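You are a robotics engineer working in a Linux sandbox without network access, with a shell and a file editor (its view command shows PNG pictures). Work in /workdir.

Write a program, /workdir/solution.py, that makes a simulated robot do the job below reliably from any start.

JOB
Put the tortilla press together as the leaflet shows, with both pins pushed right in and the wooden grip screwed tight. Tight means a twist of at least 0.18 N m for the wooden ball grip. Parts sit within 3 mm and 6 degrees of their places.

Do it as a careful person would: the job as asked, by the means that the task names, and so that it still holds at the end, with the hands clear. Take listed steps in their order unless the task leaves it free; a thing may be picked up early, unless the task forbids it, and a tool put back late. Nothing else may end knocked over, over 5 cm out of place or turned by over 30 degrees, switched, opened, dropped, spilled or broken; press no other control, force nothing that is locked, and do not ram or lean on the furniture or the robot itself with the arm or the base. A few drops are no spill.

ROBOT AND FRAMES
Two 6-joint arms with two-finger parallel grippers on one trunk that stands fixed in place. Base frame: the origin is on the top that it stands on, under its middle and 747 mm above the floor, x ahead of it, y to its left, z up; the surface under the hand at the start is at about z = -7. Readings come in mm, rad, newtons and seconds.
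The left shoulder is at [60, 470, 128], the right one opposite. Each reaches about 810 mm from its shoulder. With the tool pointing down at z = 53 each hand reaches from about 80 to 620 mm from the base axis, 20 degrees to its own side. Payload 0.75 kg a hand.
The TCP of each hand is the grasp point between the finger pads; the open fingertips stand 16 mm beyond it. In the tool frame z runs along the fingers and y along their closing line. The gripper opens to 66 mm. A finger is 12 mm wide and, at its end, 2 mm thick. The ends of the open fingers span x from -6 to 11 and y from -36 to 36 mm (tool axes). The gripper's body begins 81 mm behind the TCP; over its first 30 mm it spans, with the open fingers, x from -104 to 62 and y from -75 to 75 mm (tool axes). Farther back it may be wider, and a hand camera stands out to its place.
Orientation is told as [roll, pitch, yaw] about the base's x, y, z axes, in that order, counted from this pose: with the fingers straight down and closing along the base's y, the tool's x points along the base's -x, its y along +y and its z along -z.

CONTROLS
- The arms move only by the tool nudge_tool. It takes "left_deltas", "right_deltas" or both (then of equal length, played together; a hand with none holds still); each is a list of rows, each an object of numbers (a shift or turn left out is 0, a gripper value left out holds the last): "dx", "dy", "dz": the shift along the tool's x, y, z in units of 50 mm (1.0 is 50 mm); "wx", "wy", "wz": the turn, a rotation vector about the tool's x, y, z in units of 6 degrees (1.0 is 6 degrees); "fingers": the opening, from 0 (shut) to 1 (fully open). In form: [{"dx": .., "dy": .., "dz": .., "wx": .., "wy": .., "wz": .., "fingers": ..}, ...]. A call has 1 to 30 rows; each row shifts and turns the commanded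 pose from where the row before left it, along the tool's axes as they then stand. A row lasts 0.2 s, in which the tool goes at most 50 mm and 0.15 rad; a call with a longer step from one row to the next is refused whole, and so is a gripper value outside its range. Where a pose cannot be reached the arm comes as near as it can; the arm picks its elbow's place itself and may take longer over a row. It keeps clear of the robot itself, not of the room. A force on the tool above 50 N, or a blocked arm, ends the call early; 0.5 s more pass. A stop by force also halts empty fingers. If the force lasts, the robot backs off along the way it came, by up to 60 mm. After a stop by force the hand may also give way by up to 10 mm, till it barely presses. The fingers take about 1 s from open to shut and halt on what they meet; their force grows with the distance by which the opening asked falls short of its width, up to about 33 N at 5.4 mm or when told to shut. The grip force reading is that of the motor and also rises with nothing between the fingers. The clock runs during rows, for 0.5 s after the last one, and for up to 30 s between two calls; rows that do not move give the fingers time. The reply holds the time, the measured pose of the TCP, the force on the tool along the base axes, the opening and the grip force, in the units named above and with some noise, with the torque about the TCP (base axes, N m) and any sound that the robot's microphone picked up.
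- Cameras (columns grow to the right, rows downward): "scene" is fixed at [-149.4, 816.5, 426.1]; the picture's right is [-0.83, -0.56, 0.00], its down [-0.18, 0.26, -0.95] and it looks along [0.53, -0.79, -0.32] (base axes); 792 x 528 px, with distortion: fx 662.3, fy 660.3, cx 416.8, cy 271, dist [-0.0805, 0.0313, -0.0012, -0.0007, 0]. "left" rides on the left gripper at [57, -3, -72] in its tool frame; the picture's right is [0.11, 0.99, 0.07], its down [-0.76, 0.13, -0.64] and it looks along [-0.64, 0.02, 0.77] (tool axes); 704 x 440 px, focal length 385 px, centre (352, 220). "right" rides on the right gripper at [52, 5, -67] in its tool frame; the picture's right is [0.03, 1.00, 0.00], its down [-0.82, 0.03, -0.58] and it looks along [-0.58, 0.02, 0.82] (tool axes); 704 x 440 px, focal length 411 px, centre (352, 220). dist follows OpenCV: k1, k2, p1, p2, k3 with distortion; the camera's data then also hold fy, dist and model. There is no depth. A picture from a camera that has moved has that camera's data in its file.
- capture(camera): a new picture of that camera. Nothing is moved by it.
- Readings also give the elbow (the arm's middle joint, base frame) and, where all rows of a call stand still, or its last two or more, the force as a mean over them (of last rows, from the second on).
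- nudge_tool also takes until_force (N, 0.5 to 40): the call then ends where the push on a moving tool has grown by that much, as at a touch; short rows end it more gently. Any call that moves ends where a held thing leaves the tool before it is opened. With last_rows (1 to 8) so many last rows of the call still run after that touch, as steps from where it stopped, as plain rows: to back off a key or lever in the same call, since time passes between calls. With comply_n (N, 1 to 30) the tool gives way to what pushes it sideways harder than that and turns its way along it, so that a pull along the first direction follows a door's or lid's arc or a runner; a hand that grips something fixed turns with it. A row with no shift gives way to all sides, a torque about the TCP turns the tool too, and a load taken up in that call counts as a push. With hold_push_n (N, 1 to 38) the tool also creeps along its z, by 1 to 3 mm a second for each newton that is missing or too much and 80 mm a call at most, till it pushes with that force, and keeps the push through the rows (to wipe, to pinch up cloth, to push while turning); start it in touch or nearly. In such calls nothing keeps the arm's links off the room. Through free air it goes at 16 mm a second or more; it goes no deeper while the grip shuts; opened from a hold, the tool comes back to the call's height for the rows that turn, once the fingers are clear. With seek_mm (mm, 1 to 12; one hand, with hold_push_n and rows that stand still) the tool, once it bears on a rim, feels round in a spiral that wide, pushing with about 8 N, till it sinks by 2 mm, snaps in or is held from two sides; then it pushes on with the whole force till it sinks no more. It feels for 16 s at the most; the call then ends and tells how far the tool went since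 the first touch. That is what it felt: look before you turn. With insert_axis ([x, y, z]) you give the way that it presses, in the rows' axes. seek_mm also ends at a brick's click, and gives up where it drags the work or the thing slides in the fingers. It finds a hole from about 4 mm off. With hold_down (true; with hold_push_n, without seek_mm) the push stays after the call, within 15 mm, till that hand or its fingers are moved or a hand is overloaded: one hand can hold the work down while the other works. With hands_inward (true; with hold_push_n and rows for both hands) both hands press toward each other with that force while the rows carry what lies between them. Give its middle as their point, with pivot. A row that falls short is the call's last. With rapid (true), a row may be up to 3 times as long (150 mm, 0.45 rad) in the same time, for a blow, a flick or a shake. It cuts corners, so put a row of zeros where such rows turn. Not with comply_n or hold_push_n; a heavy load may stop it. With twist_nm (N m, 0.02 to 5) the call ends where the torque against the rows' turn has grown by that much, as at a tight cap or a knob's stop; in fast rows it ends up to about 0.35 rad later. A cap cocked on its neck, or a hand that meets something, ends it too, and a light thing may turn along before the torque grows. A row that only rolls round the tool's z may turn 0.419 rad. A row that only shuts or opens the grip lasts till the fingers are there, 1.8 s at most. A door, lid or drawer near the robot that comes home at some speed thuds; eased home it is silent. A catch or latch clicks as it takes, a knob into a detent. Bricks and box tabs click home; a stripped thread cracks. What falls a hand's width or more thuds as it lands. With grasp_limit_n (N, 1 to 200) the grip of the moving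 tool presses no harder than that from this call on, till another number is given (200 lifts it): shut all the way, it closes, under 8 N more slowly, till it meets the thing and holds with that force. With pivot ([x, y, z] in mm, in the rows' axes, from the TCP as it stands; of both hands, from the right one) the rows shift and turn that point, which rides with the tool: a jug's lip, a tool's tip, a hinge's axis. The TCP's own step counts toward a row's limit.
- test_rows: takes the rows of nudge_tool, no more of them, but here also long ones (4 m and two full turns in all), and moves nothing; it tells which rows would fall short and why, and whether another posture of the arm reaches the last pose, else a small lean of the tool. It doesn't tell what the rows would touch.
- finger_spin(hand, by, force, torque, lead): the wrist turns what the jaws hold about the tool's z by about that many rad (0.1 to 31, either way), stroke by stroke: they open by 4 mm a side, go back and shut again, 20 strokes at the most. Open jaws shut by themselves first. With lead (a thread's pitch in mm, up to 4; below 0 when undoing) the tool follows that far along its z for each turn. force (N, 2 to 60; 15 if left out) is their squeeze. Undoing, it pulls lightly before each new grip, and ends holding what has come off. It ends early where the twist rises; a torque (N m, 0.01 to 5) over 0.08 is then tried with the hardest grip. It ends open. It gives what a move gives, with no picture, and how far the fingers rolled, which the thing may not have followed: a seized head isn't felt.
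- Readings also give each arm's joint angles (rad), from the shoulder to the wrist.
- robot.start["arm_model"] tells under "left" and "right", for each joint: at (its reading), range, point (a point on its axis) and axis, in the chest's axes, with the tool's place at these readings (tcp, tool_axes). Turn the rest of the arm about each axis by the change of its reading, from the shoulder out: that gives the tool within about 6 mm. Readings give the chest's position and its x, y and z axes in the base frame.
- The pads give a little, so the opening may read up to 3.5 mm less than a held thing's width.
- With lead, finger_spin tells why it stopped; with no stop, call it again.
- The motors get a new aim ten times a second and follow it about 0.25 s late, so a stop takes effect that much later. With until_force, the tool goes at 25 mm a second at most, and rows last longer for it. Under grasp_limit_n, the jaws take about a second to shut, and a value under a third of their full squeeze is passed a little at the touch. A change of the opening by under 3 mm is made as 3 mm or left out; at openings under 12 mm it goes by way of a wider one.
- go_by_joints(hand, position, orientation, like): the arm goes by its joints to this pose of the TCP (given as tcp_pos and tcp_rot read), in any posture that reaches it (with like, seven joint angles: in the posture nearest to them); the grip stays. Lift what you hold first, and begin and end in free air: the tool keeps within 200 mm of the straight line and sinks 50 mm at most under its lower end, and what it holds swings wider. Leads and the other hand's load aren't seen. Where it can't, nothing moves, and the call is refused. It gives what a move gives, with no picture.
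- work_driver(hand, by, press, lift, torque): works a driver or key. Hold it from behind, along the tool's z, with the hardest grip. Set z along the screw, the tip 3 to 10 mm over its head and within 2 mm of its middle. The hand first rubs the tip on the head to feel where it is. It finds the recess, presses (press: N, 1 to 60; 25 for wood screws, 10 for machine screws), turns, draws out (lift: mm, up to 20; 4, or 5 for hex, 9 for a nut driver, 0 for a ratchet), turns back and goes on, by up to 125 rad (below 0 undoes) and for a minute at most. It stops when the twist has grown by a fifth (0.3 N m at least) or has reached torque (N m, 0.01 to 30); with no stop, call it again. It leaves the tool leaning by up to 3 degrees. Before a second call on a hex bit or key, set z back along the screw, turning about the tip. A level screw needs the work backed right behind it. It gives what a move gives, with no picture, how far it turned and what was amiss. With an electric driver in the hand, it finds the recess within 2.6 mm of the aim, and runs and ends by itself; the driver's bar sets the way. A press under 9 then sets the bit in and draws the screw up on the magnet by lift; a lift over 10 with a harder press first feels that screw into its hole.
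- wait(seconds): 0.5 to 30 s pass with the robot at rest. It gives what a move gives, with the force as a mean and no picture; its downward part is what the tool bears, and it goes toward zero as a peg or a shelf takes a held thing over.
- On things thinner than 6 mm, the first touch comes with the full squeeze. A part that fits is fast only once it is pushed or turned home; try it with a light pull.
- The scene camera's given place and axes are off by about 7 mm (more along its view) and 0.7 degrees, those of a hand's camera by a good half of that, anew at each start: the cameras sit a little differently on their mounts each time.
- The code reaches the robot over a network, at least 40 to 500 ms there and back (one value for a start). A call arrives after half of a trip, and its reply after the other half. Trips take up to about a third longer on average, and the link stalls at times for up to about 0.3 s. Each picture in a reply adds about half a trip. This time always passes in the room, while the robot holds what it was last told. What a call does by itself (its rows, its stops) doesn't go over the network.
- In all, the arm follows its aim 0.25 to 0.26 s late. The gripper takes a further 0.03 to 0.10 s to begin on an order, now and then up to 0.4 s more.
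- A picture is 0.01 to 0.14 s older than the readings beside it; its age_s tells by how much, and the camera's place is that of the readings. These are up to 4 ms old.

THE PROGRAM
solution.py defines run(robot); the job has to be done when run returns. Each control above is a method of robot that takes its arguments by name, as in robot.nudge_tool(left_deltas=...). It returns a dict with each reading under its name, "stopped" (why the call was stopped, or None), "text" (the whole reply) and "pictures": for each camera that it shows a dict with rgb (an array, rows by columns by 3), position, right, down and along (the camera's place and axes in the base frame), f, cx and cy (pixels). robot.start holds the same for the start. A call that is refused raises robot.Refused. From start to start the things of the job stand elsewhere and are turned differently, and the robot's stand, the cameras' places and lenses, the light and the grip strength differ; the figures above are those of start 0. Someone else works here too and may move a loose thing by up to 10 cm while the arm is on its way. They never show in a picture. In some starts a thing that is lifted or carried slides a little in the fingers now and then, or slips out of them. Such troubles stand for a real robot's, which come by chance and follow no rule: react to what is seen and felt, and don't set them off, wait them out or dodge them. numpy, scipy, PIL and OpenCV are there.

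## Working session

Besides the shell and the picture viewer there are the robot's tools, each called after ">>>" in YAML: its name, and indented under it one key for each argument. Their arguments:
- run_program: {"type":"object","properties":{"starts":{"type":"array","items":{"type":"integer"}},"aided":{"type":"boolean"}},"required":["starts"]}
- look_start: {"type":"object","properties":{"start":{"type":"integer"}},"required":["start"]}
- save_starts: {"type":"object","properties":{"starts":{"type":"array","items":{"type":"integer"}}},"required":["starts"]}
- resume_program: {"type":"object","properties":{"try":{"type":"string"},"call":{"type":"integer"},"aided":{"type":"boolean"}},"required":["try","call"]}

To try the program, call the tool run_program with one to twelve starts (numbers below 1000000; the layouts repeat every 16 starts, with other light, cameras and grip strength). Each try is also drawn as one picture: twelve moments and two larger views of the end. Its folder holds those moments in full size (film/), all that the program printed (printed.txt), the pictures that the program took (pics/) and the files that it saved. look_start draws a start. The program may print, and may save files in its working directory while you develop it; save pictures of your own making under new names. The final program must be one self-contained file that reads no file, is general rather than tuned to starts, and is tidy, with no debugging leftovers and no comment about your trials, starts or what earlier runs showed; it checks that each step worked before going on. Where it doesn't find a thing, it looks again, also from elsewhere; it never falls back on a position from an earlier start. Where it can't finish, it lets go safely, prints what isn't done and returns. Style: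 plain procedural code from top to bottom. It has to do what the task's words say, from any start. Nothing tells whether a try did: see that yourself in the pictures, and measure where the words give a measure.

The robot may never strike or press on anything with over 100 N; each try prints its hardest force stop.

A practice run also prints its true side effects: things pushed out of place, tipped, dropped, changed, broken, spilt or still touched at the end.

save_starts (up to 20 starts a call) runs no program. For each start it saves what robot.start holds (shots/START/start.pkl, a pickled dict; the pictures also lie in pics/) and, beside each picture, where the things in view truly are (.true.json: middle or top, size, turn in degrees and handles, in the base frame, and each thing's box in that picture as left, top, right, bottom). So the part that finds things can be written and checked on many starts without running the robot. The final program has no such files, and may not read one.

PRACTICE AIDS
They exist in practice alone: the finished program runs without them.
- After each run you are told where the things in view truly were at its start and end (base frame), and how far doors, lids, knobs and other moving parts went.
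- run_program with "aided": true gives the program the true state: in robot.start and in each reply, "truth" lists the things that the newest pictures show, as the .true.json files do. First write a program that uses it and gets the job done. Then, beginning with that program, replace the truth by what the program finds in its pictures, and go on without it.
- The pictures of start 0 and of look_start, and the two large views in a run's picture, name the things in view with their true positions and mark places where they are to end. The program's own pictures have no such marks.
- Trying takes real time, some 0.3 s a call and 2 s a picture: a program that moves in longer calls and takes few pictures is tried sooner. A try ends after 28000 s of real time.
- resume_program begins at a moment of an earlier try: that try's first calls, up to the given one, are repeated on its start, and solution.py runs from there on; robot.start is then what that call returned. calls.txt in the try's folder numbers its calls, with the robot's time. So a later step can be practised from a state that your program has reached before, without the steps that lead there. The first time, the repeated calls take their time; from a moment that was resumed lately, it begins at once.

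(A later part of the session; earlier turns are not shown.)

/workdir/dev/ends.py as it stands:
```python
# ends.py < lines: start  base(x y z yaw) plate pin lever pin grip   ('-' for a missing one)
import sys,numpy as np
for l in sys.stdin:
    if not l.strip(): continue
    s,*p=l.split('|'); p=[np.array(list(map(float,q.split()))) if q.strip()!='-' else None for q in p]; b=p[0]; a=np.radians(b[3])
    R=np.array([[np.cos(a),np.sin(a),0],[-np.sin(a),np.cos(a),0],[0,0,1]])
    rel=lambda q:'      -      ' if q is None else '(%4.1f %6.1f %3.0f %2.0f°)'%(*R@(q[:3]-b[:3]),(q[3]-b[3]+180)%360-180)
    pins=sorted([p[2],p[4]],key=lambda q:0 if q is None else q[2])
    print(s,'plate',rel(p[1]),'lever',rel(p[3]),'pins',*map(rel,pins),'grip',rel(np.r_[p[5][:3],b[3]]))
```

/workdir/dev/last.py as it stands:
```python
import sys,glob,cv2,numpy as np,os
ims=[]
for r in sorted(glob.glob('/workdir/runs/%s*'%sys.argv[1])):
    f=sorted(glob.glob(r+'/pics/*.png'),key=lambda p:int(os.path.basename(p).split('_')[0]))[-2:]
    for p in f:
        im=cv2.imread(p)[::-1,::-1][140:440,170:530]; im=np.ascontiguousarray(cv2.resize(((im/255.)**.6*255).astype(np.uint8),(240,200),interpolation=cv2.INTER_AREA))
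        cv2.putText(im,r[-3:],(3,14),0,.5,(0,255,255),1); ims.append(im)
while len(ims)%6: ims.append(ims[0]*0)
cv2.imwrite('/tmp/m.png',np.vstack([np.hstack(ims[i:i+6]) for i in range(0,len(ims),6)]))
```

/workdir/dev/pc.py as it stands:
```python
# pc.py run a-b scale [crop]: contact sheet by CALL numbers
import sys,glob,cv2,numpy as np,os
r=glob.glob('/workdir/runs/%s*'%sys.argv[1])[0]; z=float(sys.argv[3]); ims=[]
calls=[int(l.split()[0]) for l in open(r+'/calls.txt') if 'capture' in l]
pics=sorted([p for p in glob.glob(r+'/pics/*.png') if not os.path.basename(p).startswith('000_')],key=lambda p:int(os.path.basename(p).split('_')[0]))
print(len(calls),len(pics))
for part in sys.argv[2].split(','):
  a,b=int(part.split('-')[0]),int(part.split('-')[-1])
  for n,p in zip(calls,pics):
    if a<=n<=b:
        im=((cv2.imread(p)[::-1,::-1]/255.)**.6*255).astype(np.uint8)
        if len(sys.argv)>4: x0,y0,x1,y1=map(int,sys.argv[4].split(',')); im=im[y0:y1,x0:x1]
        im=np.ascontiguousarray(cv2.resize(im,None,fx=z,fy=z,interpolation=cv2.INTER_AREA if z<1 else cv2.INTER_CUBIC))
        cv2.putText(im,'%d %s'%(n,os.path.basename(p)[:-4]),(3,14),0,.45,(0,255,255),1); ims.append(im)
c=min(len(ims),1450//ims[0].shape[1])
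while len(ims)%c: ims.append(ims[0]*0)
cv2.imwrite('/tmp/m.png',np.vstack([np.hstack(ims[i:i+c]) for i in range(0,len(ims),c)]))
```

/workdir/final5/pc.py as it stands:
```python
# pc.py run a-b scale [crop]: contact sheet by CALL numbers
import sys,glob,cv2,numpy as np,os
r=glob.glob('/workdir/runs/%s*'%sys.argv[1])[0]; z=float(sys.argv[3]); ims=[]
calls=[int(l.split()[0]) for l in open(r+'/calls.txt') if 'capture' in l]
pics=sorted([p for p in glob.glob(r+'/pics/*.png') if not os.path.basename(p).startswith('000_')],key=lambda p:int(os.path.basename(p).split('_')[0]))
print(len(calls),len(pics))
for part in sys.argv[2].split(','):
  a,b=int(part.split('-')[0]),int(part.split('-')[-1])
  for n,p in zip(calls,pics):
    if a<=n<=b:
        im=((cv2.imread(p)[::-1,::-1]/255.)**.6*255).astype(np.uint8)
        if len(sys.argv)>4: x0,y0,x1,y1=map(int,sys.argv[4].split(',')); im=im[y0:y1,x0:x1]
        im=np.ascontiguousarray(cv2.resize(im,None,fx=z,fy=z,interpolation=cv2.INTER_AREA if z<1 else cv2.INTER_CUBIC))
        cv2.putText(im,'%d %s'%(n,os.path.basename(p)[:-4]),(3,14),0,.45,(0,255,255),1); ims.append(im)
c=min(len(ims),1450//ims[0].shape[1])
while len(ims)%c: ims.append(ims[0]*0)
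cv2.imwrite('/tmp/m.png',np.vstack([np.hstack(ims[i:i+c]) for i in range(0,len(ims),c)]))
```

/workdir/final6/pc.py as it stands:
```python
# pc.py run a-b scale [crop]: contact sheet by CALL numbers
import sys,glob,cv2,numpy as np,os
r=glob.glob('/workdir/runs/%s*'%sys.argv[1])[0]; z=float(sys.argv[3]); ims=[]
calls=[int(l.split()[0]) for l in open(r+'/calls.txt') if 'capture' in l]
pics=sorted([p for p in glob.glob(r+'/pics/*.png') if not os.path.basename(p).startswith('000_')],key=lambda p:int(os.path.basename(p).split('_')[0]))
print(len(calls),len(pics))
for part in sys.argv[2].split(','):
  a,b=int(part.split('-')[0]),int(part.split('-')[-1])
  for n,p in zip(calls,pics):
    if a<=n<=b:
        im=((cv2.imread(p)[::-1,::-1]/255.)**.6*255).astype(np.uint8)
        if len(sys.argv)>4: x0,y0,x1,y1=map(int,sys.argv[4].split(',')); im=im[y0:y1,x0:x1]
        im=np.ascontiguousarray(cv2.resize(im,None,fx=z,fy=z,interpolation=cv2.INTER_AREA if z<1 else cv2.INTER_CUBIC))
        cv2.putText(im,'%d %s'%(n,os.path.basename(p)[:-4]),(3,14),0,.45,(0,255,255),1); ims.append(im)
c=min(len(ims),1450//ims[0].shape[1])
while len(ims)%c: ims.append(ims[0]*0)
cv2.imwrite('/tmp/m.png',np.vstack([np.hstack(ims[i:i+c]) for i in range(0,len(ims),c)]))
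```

>>> run_program:
  starts: [442,443,444,445,446,447,448,449,450,451,452,453]

```text
start 442: the program ran to its end; ended at 1148 s after 679 calls; force stops 0; side effects: none; picture: runs/077_start442/film.png
truly, at the start (base frame, mm): tortilla press base middle [338.0, 78.0, 42.0], turned -89.0 degrees; press top plate middle [343.0, 280.0, 23.0], turned -152.0 degrees; hinge pin middle [340.0, -266.0, 19.0], turned 94.0 degrees; press lever middle [358.0, -130.0, 27.0], turned -99.0 degrees; hinge pin middle [412.0, -255.0, 19.0], turned 84.0 degrees; wooden ball grip middle [443.0, 403.0, 28.0], turned -9.0 degrees; green drying board middle [345.0, 62.0, 12.0], turned -93.0 degrees; tortilla press leaflet middle [612.0, 60.0, 132.0], turned -92.0 degrees
truly, at the end (base frame, mm): tortilla press base middle [340.0, 51.0, 42.0], turned -72.0 degrees; press top plate middle [354.0, 55.0, 43.0], turned -71.0 degrees; hinge pin middle [247.0, 8.0, 66.0], turned -72.0 degrees; press lever middle [346.0, 52.0, 69.0], turned -72.0 degrees; hinge pin middle [440.0, 73.0, 40.0], turned -72.0 degrees; wooden ball grip middle [444.0, 84.0, 90.0], turned 31.0 degrees; green drying board middle [346.0, 63.0, 12.0], turned -93.0 degrees
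Setback: the grip is no longer where it was.
Setback: the first pin isn't right in.
The tortilla press is put together.

start 443: the program ran to its end; ended at 1322 s after 667 calls; force stops 0; side effects: none; picture: runs/077_start443/film.png
truly, at the start (base frame, mm): tortilla press base middle [288.0, -23.0, 35.0], turned 66.0 degrees; press top plate middle [302.0, 226.0, 15.0], turned 69.0 degrees; hinge pin middle [224.0, -220.0, 11.0], turned -110.0 degrees; press lever middle [244.0, -141.0, 22.0], turned -106.0 degrees; hinge pin middle [300.0, -316.0, 12.0], turned 117.0 degrees; wooden ball grip middle [443.0, 427.0, 12.0], turned 9.0 degrees
truly, at the end (base frame, mm): tortilla press base middle [229.0, 67.0, 35.0], turned -112.0 degrees; press top plate middle [242.0, 62.0, 36.0], turned -112.0 degrees; hinge pin middle [129.0, 94.0, 59.0], turned -112.0 degrees; press lever middle [235.0, 65.0, 63.0], turned -111.0 degrees; hinge pin middle [321.0, 18.0, 33.0], turned -113.0 degrees; wooden ball grip middle [332.0, 27.0, 84.0], turned -7.0 degrees; green drying board middle [269.0, 4.0, 5.0], turned -100.0 degrees
The tortilla press is put together.

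start 444: the program ran to its end; ended at 1234 s after 619 calls; force stops 0; side effects: none; picture: runs/077_start444/film.png
truly, at the start (base frame, mm): tortilla press base middle [275.0, -2.0, 39.0], turned 5.0 degrees; press top plate middle [355.0, 244.0, 19.0], turned -6.0 degrees; hinge pin middle [288.0, -339.0, 16.0], turned -176.0 degrees; press lever middle [412.0, -130.0, 19.0], turned -8.0 degrees; hinge pin middle [345.0, -278.0, 16.0], turned 23.0 degrees; wooden ball grip middle [293.0, 379.0, 25.0], turned -1.0 degrees
truly, at the end (base frame, mm): tortilla press base middle [241.0, 62.0, 39.0], turned -90.0 degrees; press top plate middle [255.0, 61.0, 40.0], turned -90.0 degrees; hinge pin middle [140.0, 51.0, 62.0], turned -90.0 degrees; press lever middle [246.0, 62.0, 65.0], turned -90.0 degrees; hinge pin middle [341.0, 51.0, 36.0], turned -91.0 degrees; wooden ball grip middle [349.0, 62.0, 86.0], turned 115.0 degrees; green drying board middle [285.0, 34.0, 9.0], turned -96.0 degrees
The tortilla press is put together.

start 445: the program ran to its end; ended at 1334 s after 751 calls; force stops 0; side effects: none; picture: runs/077_start445/film.png
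truly, at the start (base frame, mm): tortilla press base middle [325.0, 74.0, 34.0], turned -82.0 degrees; press top plate middle [335.0, 297.0, 15.0], turned -128.0 degrees; hinge pin middle [324.0, -257.0, 12.0], turned 20.0 degrees; press lever middle [344.0, -106.0, 22.0], turned 85.0 degrees; hinge pin middle [412.0, -283.0, 12.0], turned 66.0 degrees; wooden ball grip middle [393.0, 427.0, 21.0], turned 179.0 degrees; green drying board middle [338.0, 58.0, 6.0], turned -91.0 degrees; tortilla press leaflet middle [609.0, 56.0, 126.0], turned -90.0 degrees
truly, at the end (base frame, mm): tortilla press base middle [294.0, 48.0, 34.0], turned -95.0 degrees; press top plate middle [308.0, 46.0, 35.0], turned -95.0 degrees; hinge pin middle [198.0, 46.0, 56.0], turned -95.0 degrees; press lever middle [300.0, 48.0, 60.0], turned -95.0 degrees; hinge pin middle [390.0, 28.0, 32.0], turned -96.0 degrees; wooden ball grip middle [398.0, 39.0, 79.0], turned -174.0 degrees; green drying board middle [339.0, 59.0, 6.0], turned -91.0 degrees
Setback: the grip doesn't screw tight.
Setback: the grip doesn't screw tight.
The tortilla press is put together.

start 446: the program ran to its end; ended at 1014 s after 581 calls; force stops 0; side effects: none; picture: runs/077_start446/film.png
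truly, at the start (base frame, mm): tortilla press base middle [316.0, -7.0, 34.0], turned -104.0 degrees; press top plate middle [406.0, 203.0, 14.0], turned 43.0 degrees; hinge pin middle [298.0, -248.0, 10.0], turned 18.0 degrees; press lever middle [348.0, -127.0, 21.0], turned -97.0 degrees; hinge pin middle [372.0, -312.0, 10.0], turned 133.0 degrees; wooden ball grip middle [464.0, 507.0, 10.0], turned -118.0 degrees; green drying board middle [335.0, 38.0, 4.0], turned -95.0 degrees; tortilla press leaflet middle [605.0, 40.0, 124.0], turned -97.0 degrees
truly, at the end (base frame, mm): tortilla press base middle [298.0, 28.0, 34.0], turned -121.0 degrees; press top plate middle [312.0, 21.0, 35.0], turned -121.0 degrees; hinge pin middle [205.0, 71.0, 58.0], turned -121.0 degrees; press lever middle [303.0, 26.0, 61.0], turned -121.0 degrees; hinge pin middle [381.0, -34.0, 31.0], turned -121.0 degrees; wooden ball grip middle [392.0, -28.0, 82.0], turned -119.0 degrees; green drying board middle [335.0, 39.0, 4.0], turned -95.0 degrees
The tortilla press is put together.

start 447: the program ran to its end; ended at 1473 s after 678 calls; force stops 0; side effects: none; picture: runs/077_start447/film.png
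truly, at the start (base frame, mm): tortilla press base middle [248.0, -79.0, 34.0], turned -61.0 degrees; press top plate middle [242.0, 160.0, 15.0], turned 116.0 degrees; hinge pin middle [335.0, -366.0, 12.0], turned -136.0 degrees; press lever middle [289.0, -224.0, 20.0], turned -90.0 degrees; hinge pin middle [420.0, -307.0, 12.0], turned -25.0 degrees; wooden ball grip middle [281.0, 283.0, 21.0], turned -65.0 degrees; window sash middle [653.0, 548.0, 569.0], turned to 0.0 degrees (shut 0.0, open 80.0)
truly, at the end (base frame, mm): tortilla press base middle [209.0, -2.0, 34.0], turned -98.0 degrees; press top plate middle [222.0, -4.0, 34.0], turned -98.0 degrees; hinge pin middle [115.0, 1.0, 55.0], turned -97.0 degrees; press lever middle [214.0, -2.0, 58.0], turned -97.0 degrees; hinge pin middle [300.0, -24.0, 31.0], turned -99.0 degrees; wooden ball grip middle [309.0, -14.0, 77.0], turned -147.0 degrees; green drying board middle [274.0, -76.0, 6.0], turned -80.0 degrees; tortilla press leaflet middle [539.0, -40.0, 127.0], turned -79.0 degrees
truly, parts that move: window sash turns from 0 (shut) to 80 (open) degrees: 0 at the start, 0 to 0 on the way, 0 at the end
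Setback: the lever has slipped from the fingers.
The tortilla press is put together.

start 448: the program ran to its end; ended at 1214 s after 732 calls; force stops 0; side effects: none; picture: runs/077_start448/film.png
truly, at the start (base frame, mm): tortilla press base middle [298.0, -46.0, 34.0], turned -80.0 degrees; press top plate middle [251.0, 152.0, 15.0], turned 121.0 degrees; hinge pin middle [330.0, -316.0, 17.0], turned -80.0 degrees; press lever middle [335.0, -199.0, 22.0], turned 102.0 degrees; hinge pin middle [422.0, -388.0, 11.0], turned -157.0 degrees; wooden ball grip middle [351.0, 331.0, 20.0], turned -158.0 degrees; window sash middle [690.0, 624.0, 568.0], turned to 0.0 degrees (shut 0.0, open 80.0)
truly, at the end (base frame, mm): tortilla press base middle [266.0, 18.0, 34.0], turned -98.0 degrees; press top plate middle [280.0, 17.0, 34.0], turned -99.0 degrees; hinge pin middle [169.0, 22.0, 56.0], turned -98.0 degrees; press lever middle [272.0, 18.0, 59.0], turned -97.0 degrees; hinge pin middle [360.0, -6.0, 31.0], turned -99.0 degrees; wooden ball grip middle [370.0, 5.0, 79.0], turned -61.0 degrees; green drying board middle [313.0, -44.0, 5.0], turned -80.0 degrees; tortilla press leaflet middle [567.0, 38.0, 125.0], turned -80.0 degrees
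truly, parts that move: window sash turns from 0 (shut) to 80 (open) degrees: 0 at the start, 0 to 0 on the way, 0 at the end
Setback: the lever has slipped from the fingers.
The tortilla press is put together.

start 449: the program ran to its end; ended at 1149 s after 621 calls; force stops 0; side effects: none; picture: runs/077_start449/film.png
truly, at the start (base frame, mm): tortilla press base middle [342.0, 61.0, 35.0], turned -89.0 degrees; press top plate middle [329.0, 295.0, 16.0], turned -134.0 degrees; hinge pin middle [370.0, -180.0, 12.0], turned -102.0 degrees; press lever middle [360.0, -86.0, 22.0], turned -88.0 degrees; hinge pin middle [476.0, -208.0, 12.0], turned -14.0 degrees; wooden ball grip middle [470.0, 315.0, 21.0], turned 127.0 degrees; green drying board middle [352.0, 77.0, 6.0], turned -88.0 degrees; tortilla press leaflet middle [622.0, 91.0, 126.0], turned -88.0 degrees
truly, at the end (base frame, mm): tortilla press base middle [304.0, 60.0, 35.0], turned -96.0 degrees; press top plate middle [318.0, 58.0, 35.0], turned -96.0 degrees; hinge pin middle [206.0, 59.0, 57.0], turned -96.0 degrees; press lever middle [310.0, 60.0, 60.0], turned -95.0 degrees; hinge pin middle [401.0, 40.0, 32.0], turned -95.0 degrees; wooden ball grip middle [409.0, 51.0, 80.0], turned -47.0 degrees; green drying board middle [353.0, 78.0, 6.0], turned -88.0 degrees; tortilla press leaflet middle [622.0, 91.0, 126.0], turned -88.0 degrees
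The tortilla press is put together.

start 450: the program ran to its end; ended at 1246 s after 598 calls; force stops 0; side effects: none; picture: runs/077_start450/film.png
truly, at the start (base frame, mm): tortilla press base middle [255.0, 41.0, 40.0], turned -100.0 degrees; press top plate middle [318.0, 270.0, 21.0], turned 157.0 degrees; hinge pin middle [173.0, -305.0, 17.0], turned 46.0 degrees; press lever middle [256.0, -132.0, 26.0], turned -62.0 degrees; hinge pin middle [313.0, -302.0, 17.0], turned -2.0 degrees; wooden ball grip middle [414.0, 377.0, 26.0], turned -169.0 degrees
truly, at the end (base frame, mm): tortilla press base middle [247.0, 65.0, 40.0], turned -110.0 degrees; press top plate middle [260.0, 60.0, 41.0], turned -110.0 degrees; hinge pin middle [336.0, 21.0, 37.0], turned -111.0 degrees; press lever middle [253.0, 64.0, 66.0], turned -110.0 degrees; hinge pin middle [151.0, 88.0, 62.0], turned -109.0 degrees; wooden ball grip middle [347.0, 30.0, 86.0], turned 149.0 degrees; green drying board middle [265.0, 44.0, 11.0], turned -101.0 degrees
Setback: the second pin isn't right in.
The tortilla press is put together.

start 451: the program ran to its end; ended at 1135 s after 664 calls; force stops 0; side effects: none; picture: runs/077_start451/film.png
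truly, at the start (base frame, mm): tortilla press base middle [298.0, 19.0, 40.0], turned -122.0 degrees; press top plate middle [347.0, 230.0, 20.0], turned -166.0 degrees; hinge pin middle [231.0, -182.0, 17.0], turned 133.0 degrees; press lever middle [280.0, -108.0, 25.0], turned -123.0 degrees; hinge pin middle [334.0, -259.0, 17.0], turned -49.0 degrees; wooden ball grip middle [472.0, 235.0, 26.0], turned 23.0 degrees; green drying board middle [305.0, 46.0, 10.0], turned -103.0 degrees; tortilla press leaflet middle [579.0, -2.0, 130.0], turned -106.0 degrees
truly, at the end (base frame, mm): tortilla press base middle [282.0, 47.0, 40.0], turned -95.0 degrees; press top plate middle [296.0, 45.0, 41.0], turned -94.0 degrees; hinge pin middle [384.0, 27.0, 37.0], turned -95.0 degrees; press lever middle [288.0, 47.0, 68.0], turned -95.0 degrees; hinge pin middle [178.0, 46.0, 64.0], turned -95.0 degrees; wooden ball grip middle [392.0, 37.0, 89.0], turned -133.0 degrees; green drying board middle [306.0, 46.0, 10.0], turned -103.0 degrees
Setback: the first pin isn't right in.
Setback: the second pin isn't right in.
Setback: the second pin isn't right in.
The tortilla press is put together.

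start 452: the program ran to its end; ended at 856 s after 518 calls; force stops 0; side effects: none; picture: runs/077_start452/film.png
truly, at the start (base frame, mm): tortilla press base middle [313.0, 49.0, 42.0], turned -98.0 degrees; press top plate middle [385.0, 271.0, 22.0], turned -33.0 degrees; hinge pin middle [311.0, -322.0, 18.0], turned 162.0 degrees; press lever middle [328.0, -120.0, 28.0], turned 93.0 degrees; hinge pin middle [340.0, -256.0, 18.0], turned -150.0 degrees; wooden ball grip middle [425.0, 436.0, 27.0], turned -163.0 degrees
truly, at the end (base frame, mm): tortilla press base middle [282.0, 44.0, 42.0], turned -94.0 degrees; press top plate middle [297.0, 43.0, 43.0], turned -94.0 degrees; hinge pin middle [386.0, 25.0, 39.0], turned -94.0 degrees; press lever middle [288.0, 44.0, 70.0], turned -94.0 degrees; hinge pin middle [177.0, 41.0, 66.0], turned -94.0 degrees; wooden ball grip middle [394.0, 36.0, 91.0], turned -135.0 degrees; green drying board middle [320.0, 65.0, 11.0], turned -90.0 degrees; tortilla press leaflet middle [592.0, 85.0, 131.0], turned -89.0 degrees
The tortilla press is put together.

start 453: the program ran to its end; ended at 942 s after 555 calls; force stops 0; side effects: none; picture: runs/077_start453/film.png
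truly, at the start (base frame, mm): tortilla press base middle [249.0, -53.0, 37.0], turned -72.0 degrees; press top plate middle [214.0, 124.0, 19.0], turned -81.0 degrees; hinge pin middle [279.0, -337.0, 15.0], turned 3.0 degrees; press lever middle [308.0, -218.0, 25.0], turned 109.0 degrees; hinge pin middle [413.0, -384.0, 15.0], turned 49.0 degrees; wooden ball grip middle [205.0, 316.0, 24.0], turned 22.0 degrees; window sash middle [610.0, 599.0, 572.0], turned to 0.0 degrees (shut 0.0, open 80.0)
truly, at the end (base frame, mm): tortilla press base middle [210.0, 12.0, 37.0], turned -107.0 degrees; press top plate middle [223.0, 7.0, 38.0], turned -106.0 degrees; hinge pin middle [116.0, 29.0, 59.0], turned -106.0 degrees; press lever middle [215.0, 10.0, 63.0], turned -106.0 degrees; hinge pin middle [299.0, -25.0, 35.0], turned -107.0 degrees; wooden ball grip middle [308.0, -17.0, 82.0], turned 175.0 degrees; green drying board middle [256.0, -48.0, 9.0], turned -76.0 degrees
truly, parts that move: window sash turns from 0 (shut) to 80 (open) degrees: 0 at the start, 0 to 0 on the way, 0 at the end
The tortilla press is put together.
```

```bash
cd /workdir/dev; python3 ends.py <<'E'
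442|340 51 42 -72|354 55 43 -71|247 8 66 -72|346 52 69 -72|440 73 40 -72|444 84 90
443|229 67 35 -112|242 62 36 -112|129 94 59 -112|235 65 63 -111|321 18 33 -113|332 27 84
444|241 62 39 -90|255 61 40 -90|140 51 62 -90|246 62 65 -90|341 51 36 -91|349 62 86
445|294 48 34 -95|308 46 35 -95|198 46 56 -95|300 48 60 -95|390 28 32 -96|398 39 79
446|298 28 34 -121|312 21 35 -121|205 71 58 -121|303 26 61 -121|381 -34 31 -121|392 -28 82
447|209 -2 34 -98|222 -4 34 -98|115 1 55 -97|214 -2 58 -97|300 -24 31 -99|309 -14 77
448|266 18 34 -98|280 17 34 -99|169 22 56 -98|272 18 59 -97|360 -6 31 -99|370 5 79
449|304 60 35 -96|318 58 35 -96|206 59 57 -96|310 60 60 -95|401 40 32 -95|409 51 80
450|247 65 40 -110|260 60 41 -110|336 21 37 -111|253 64 66 -110|151 88 62 -109|347 30 86
451|282 47 40 -95|296 45 41 -94|384 27 37 -95|288 47 68 -95|178 46 64 -95|392 37 89
452|282 44 42 -94|297 43 43 -94|386 25 39 -94|288 44 70 -94|177 41 66 -94|394 36 91
453|210 12 37 -107|223 7 38 -106|116 29 59 -106|215 10 63 -106|299 -25 35 -107|308 -17 82
E
python3 last.py 077
```

```text
442 plate ( 0.5   14.6   1  1°) lever ( 0.9    6.0  27  0°) pins (10.0  101.9  -2  0°) (12.2 -101.7  24  0°) grip ( 0.8  109.1  48  0°)
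443 plate (-0.2   13.9   1  0°) lever (-0.4    6.3  28  1°) pins (11.0  103.7  -2 -1°) (12.4 -102.8  24  0°) grip (-1.5  110.5  49  0°)
444 plate ( 1.0   14.0   1  0°) lever ( 0.0    5.0  26  0°) pins (11.0  100.0  -3 -1°) (11.0 -101.0  23  0°) grip ( 0.0  108.0  47  0°)
445 plate ( 0.8   14.1   1  0°) lever (-0.5    6.0  26  0°) pins (11.6   97.4  -2 -1°) (10.4  -95.5  22  0°) grip (-0.1  104.4  45  0°)
446 plate (-1.2   15.6   1  0°) lever (-0.9    5.3  27  0°) pins (10.4  103.1  -3  0°) (11.0 -101.9  24  0°) grip (-0.4  109.4  48  0°)
447 plate ( 0.2   13.2   0  0°) lever (-0.7    5.0  24  1°) pins ( 9.1   93.2  -3 -1°) (10.1  -93.5  21  1°) grip (-2.0  100.7  43  0°)
448 plate (-1.0   14.0   0 -1°) lever (-0.8    5.9  25  1°) pins (10.7   96.4  -3 -1°) ( 9.5  -96.6  22  0°) grip (-1.6  104.8  45  0°)
449 plate ( 0.5   14.1   0  0°) lever (-0.6    6.0  25  1°) pins ( 9.8   98.6  -3  1°) (11.2  -97.4  22  0°) grip (-2.0  105.4  45  0°)
450 plate ( 0.3   13.9   1  0°) lever (-1.1    6.0  26  0°) pins (10.9   98.7  -3 -1°) (11.2  -98.1  22  1°) grip (-1.3  105.9  46  0°)
451 plate ( 0.8   14.1   1  1°) lever (-0.5    6.0  28  0°) pins (11.0  103.4  -3  0°) (10.1 -103.5  24  0°) grip ( 0.4  110.5  49  0°)
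452 plate (-0.0   15.0   1  0°) lever (-0.4    6.0  28  0°) pins (11.7  105.1  -3  0°) (10.3 -104.5  24  0°) grip ( 0.2  112.3  49  0°)
453 plate ( 1.0   13.9   1  1°) lever ( 0.5    5.4  26  1°) pins ( 9.4   95.9  -2  0°) (11.2  -94.9  22  1°) grip (-0.9  102.2  45  0°)
```

View /tmp/m.png

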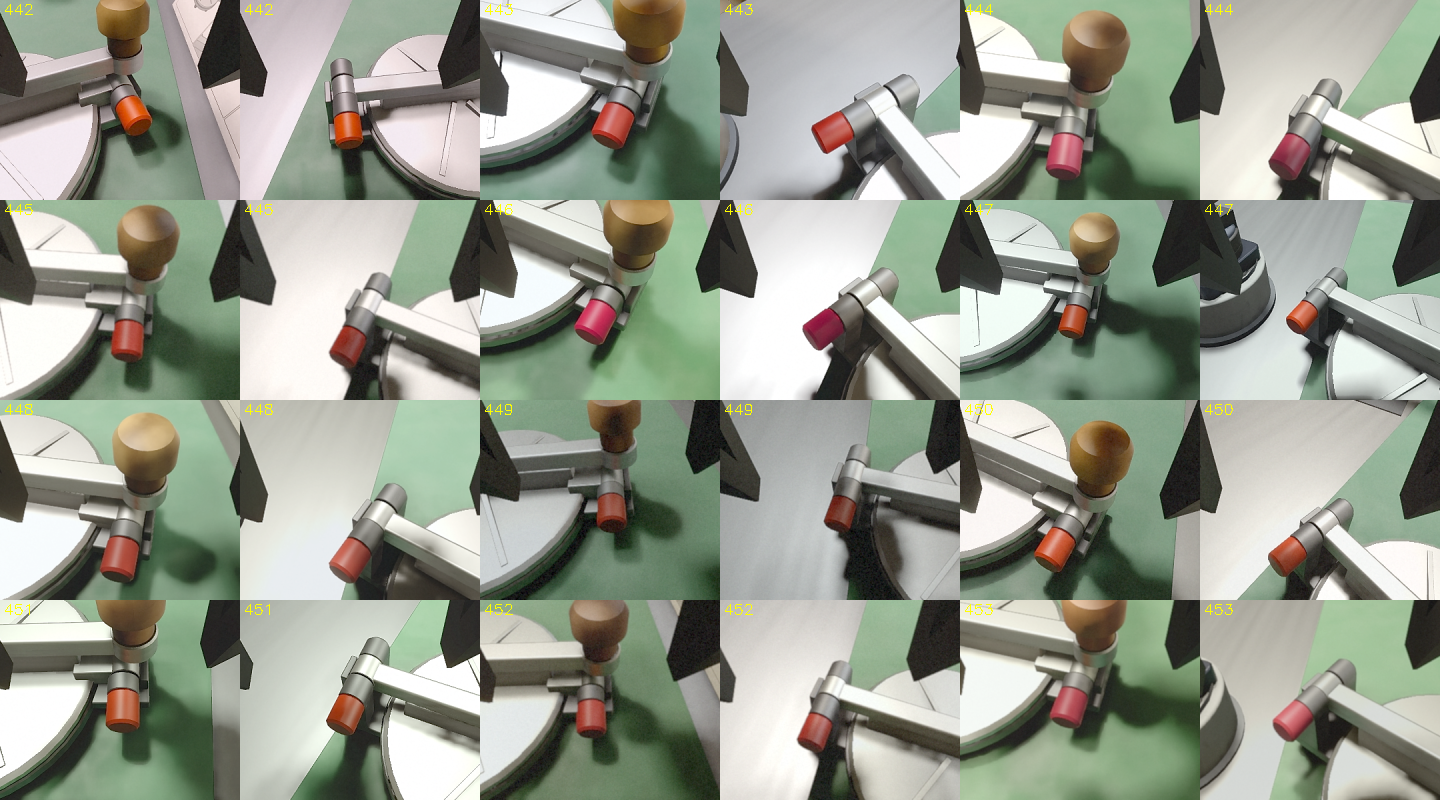

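```bash
cd /workdir/dev; cmp ../solution.py ../final6/solution.py && echo same; awk '{printf "%s:%d%s ", $1,$2,substr($4,1,1)}' ../runs/077_start445/calls.txt | tr ' ' '\n' | grep -E "t" | tr '\n' ' '; python3 pc.py 077_start445 380-720 0.2
```

```text
same
48:107t 52:110t 290:567t 294:570t 453:830t 166 166
```

View /tmp/m.png

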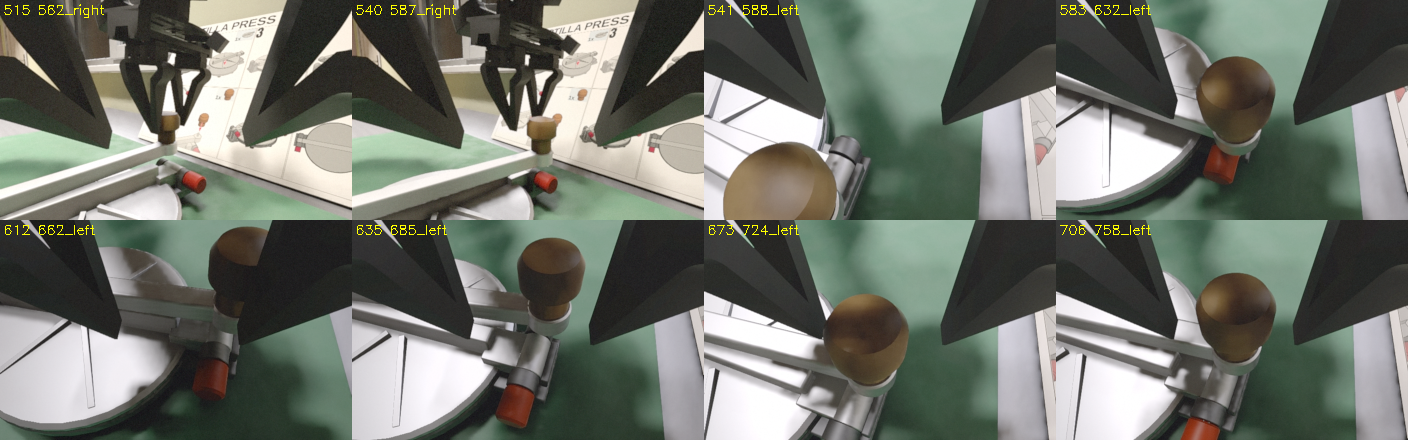

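```bash
cd /workdir/dev; python3 pc.py 077_start445 515,540,541,583,612,635,673,706 0.5
```

```text
166 166
```

View /tmp/m.png

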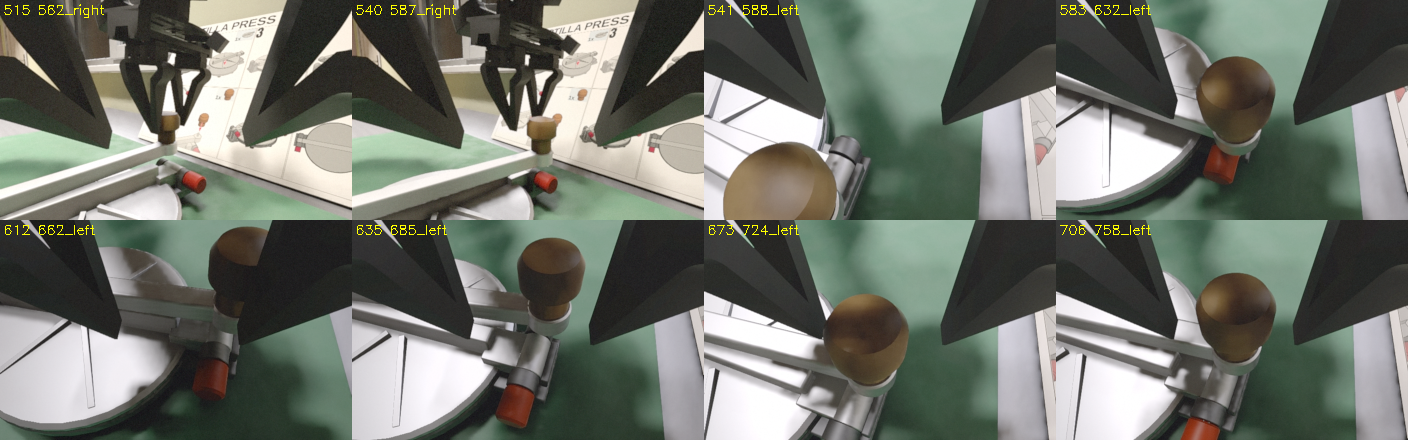

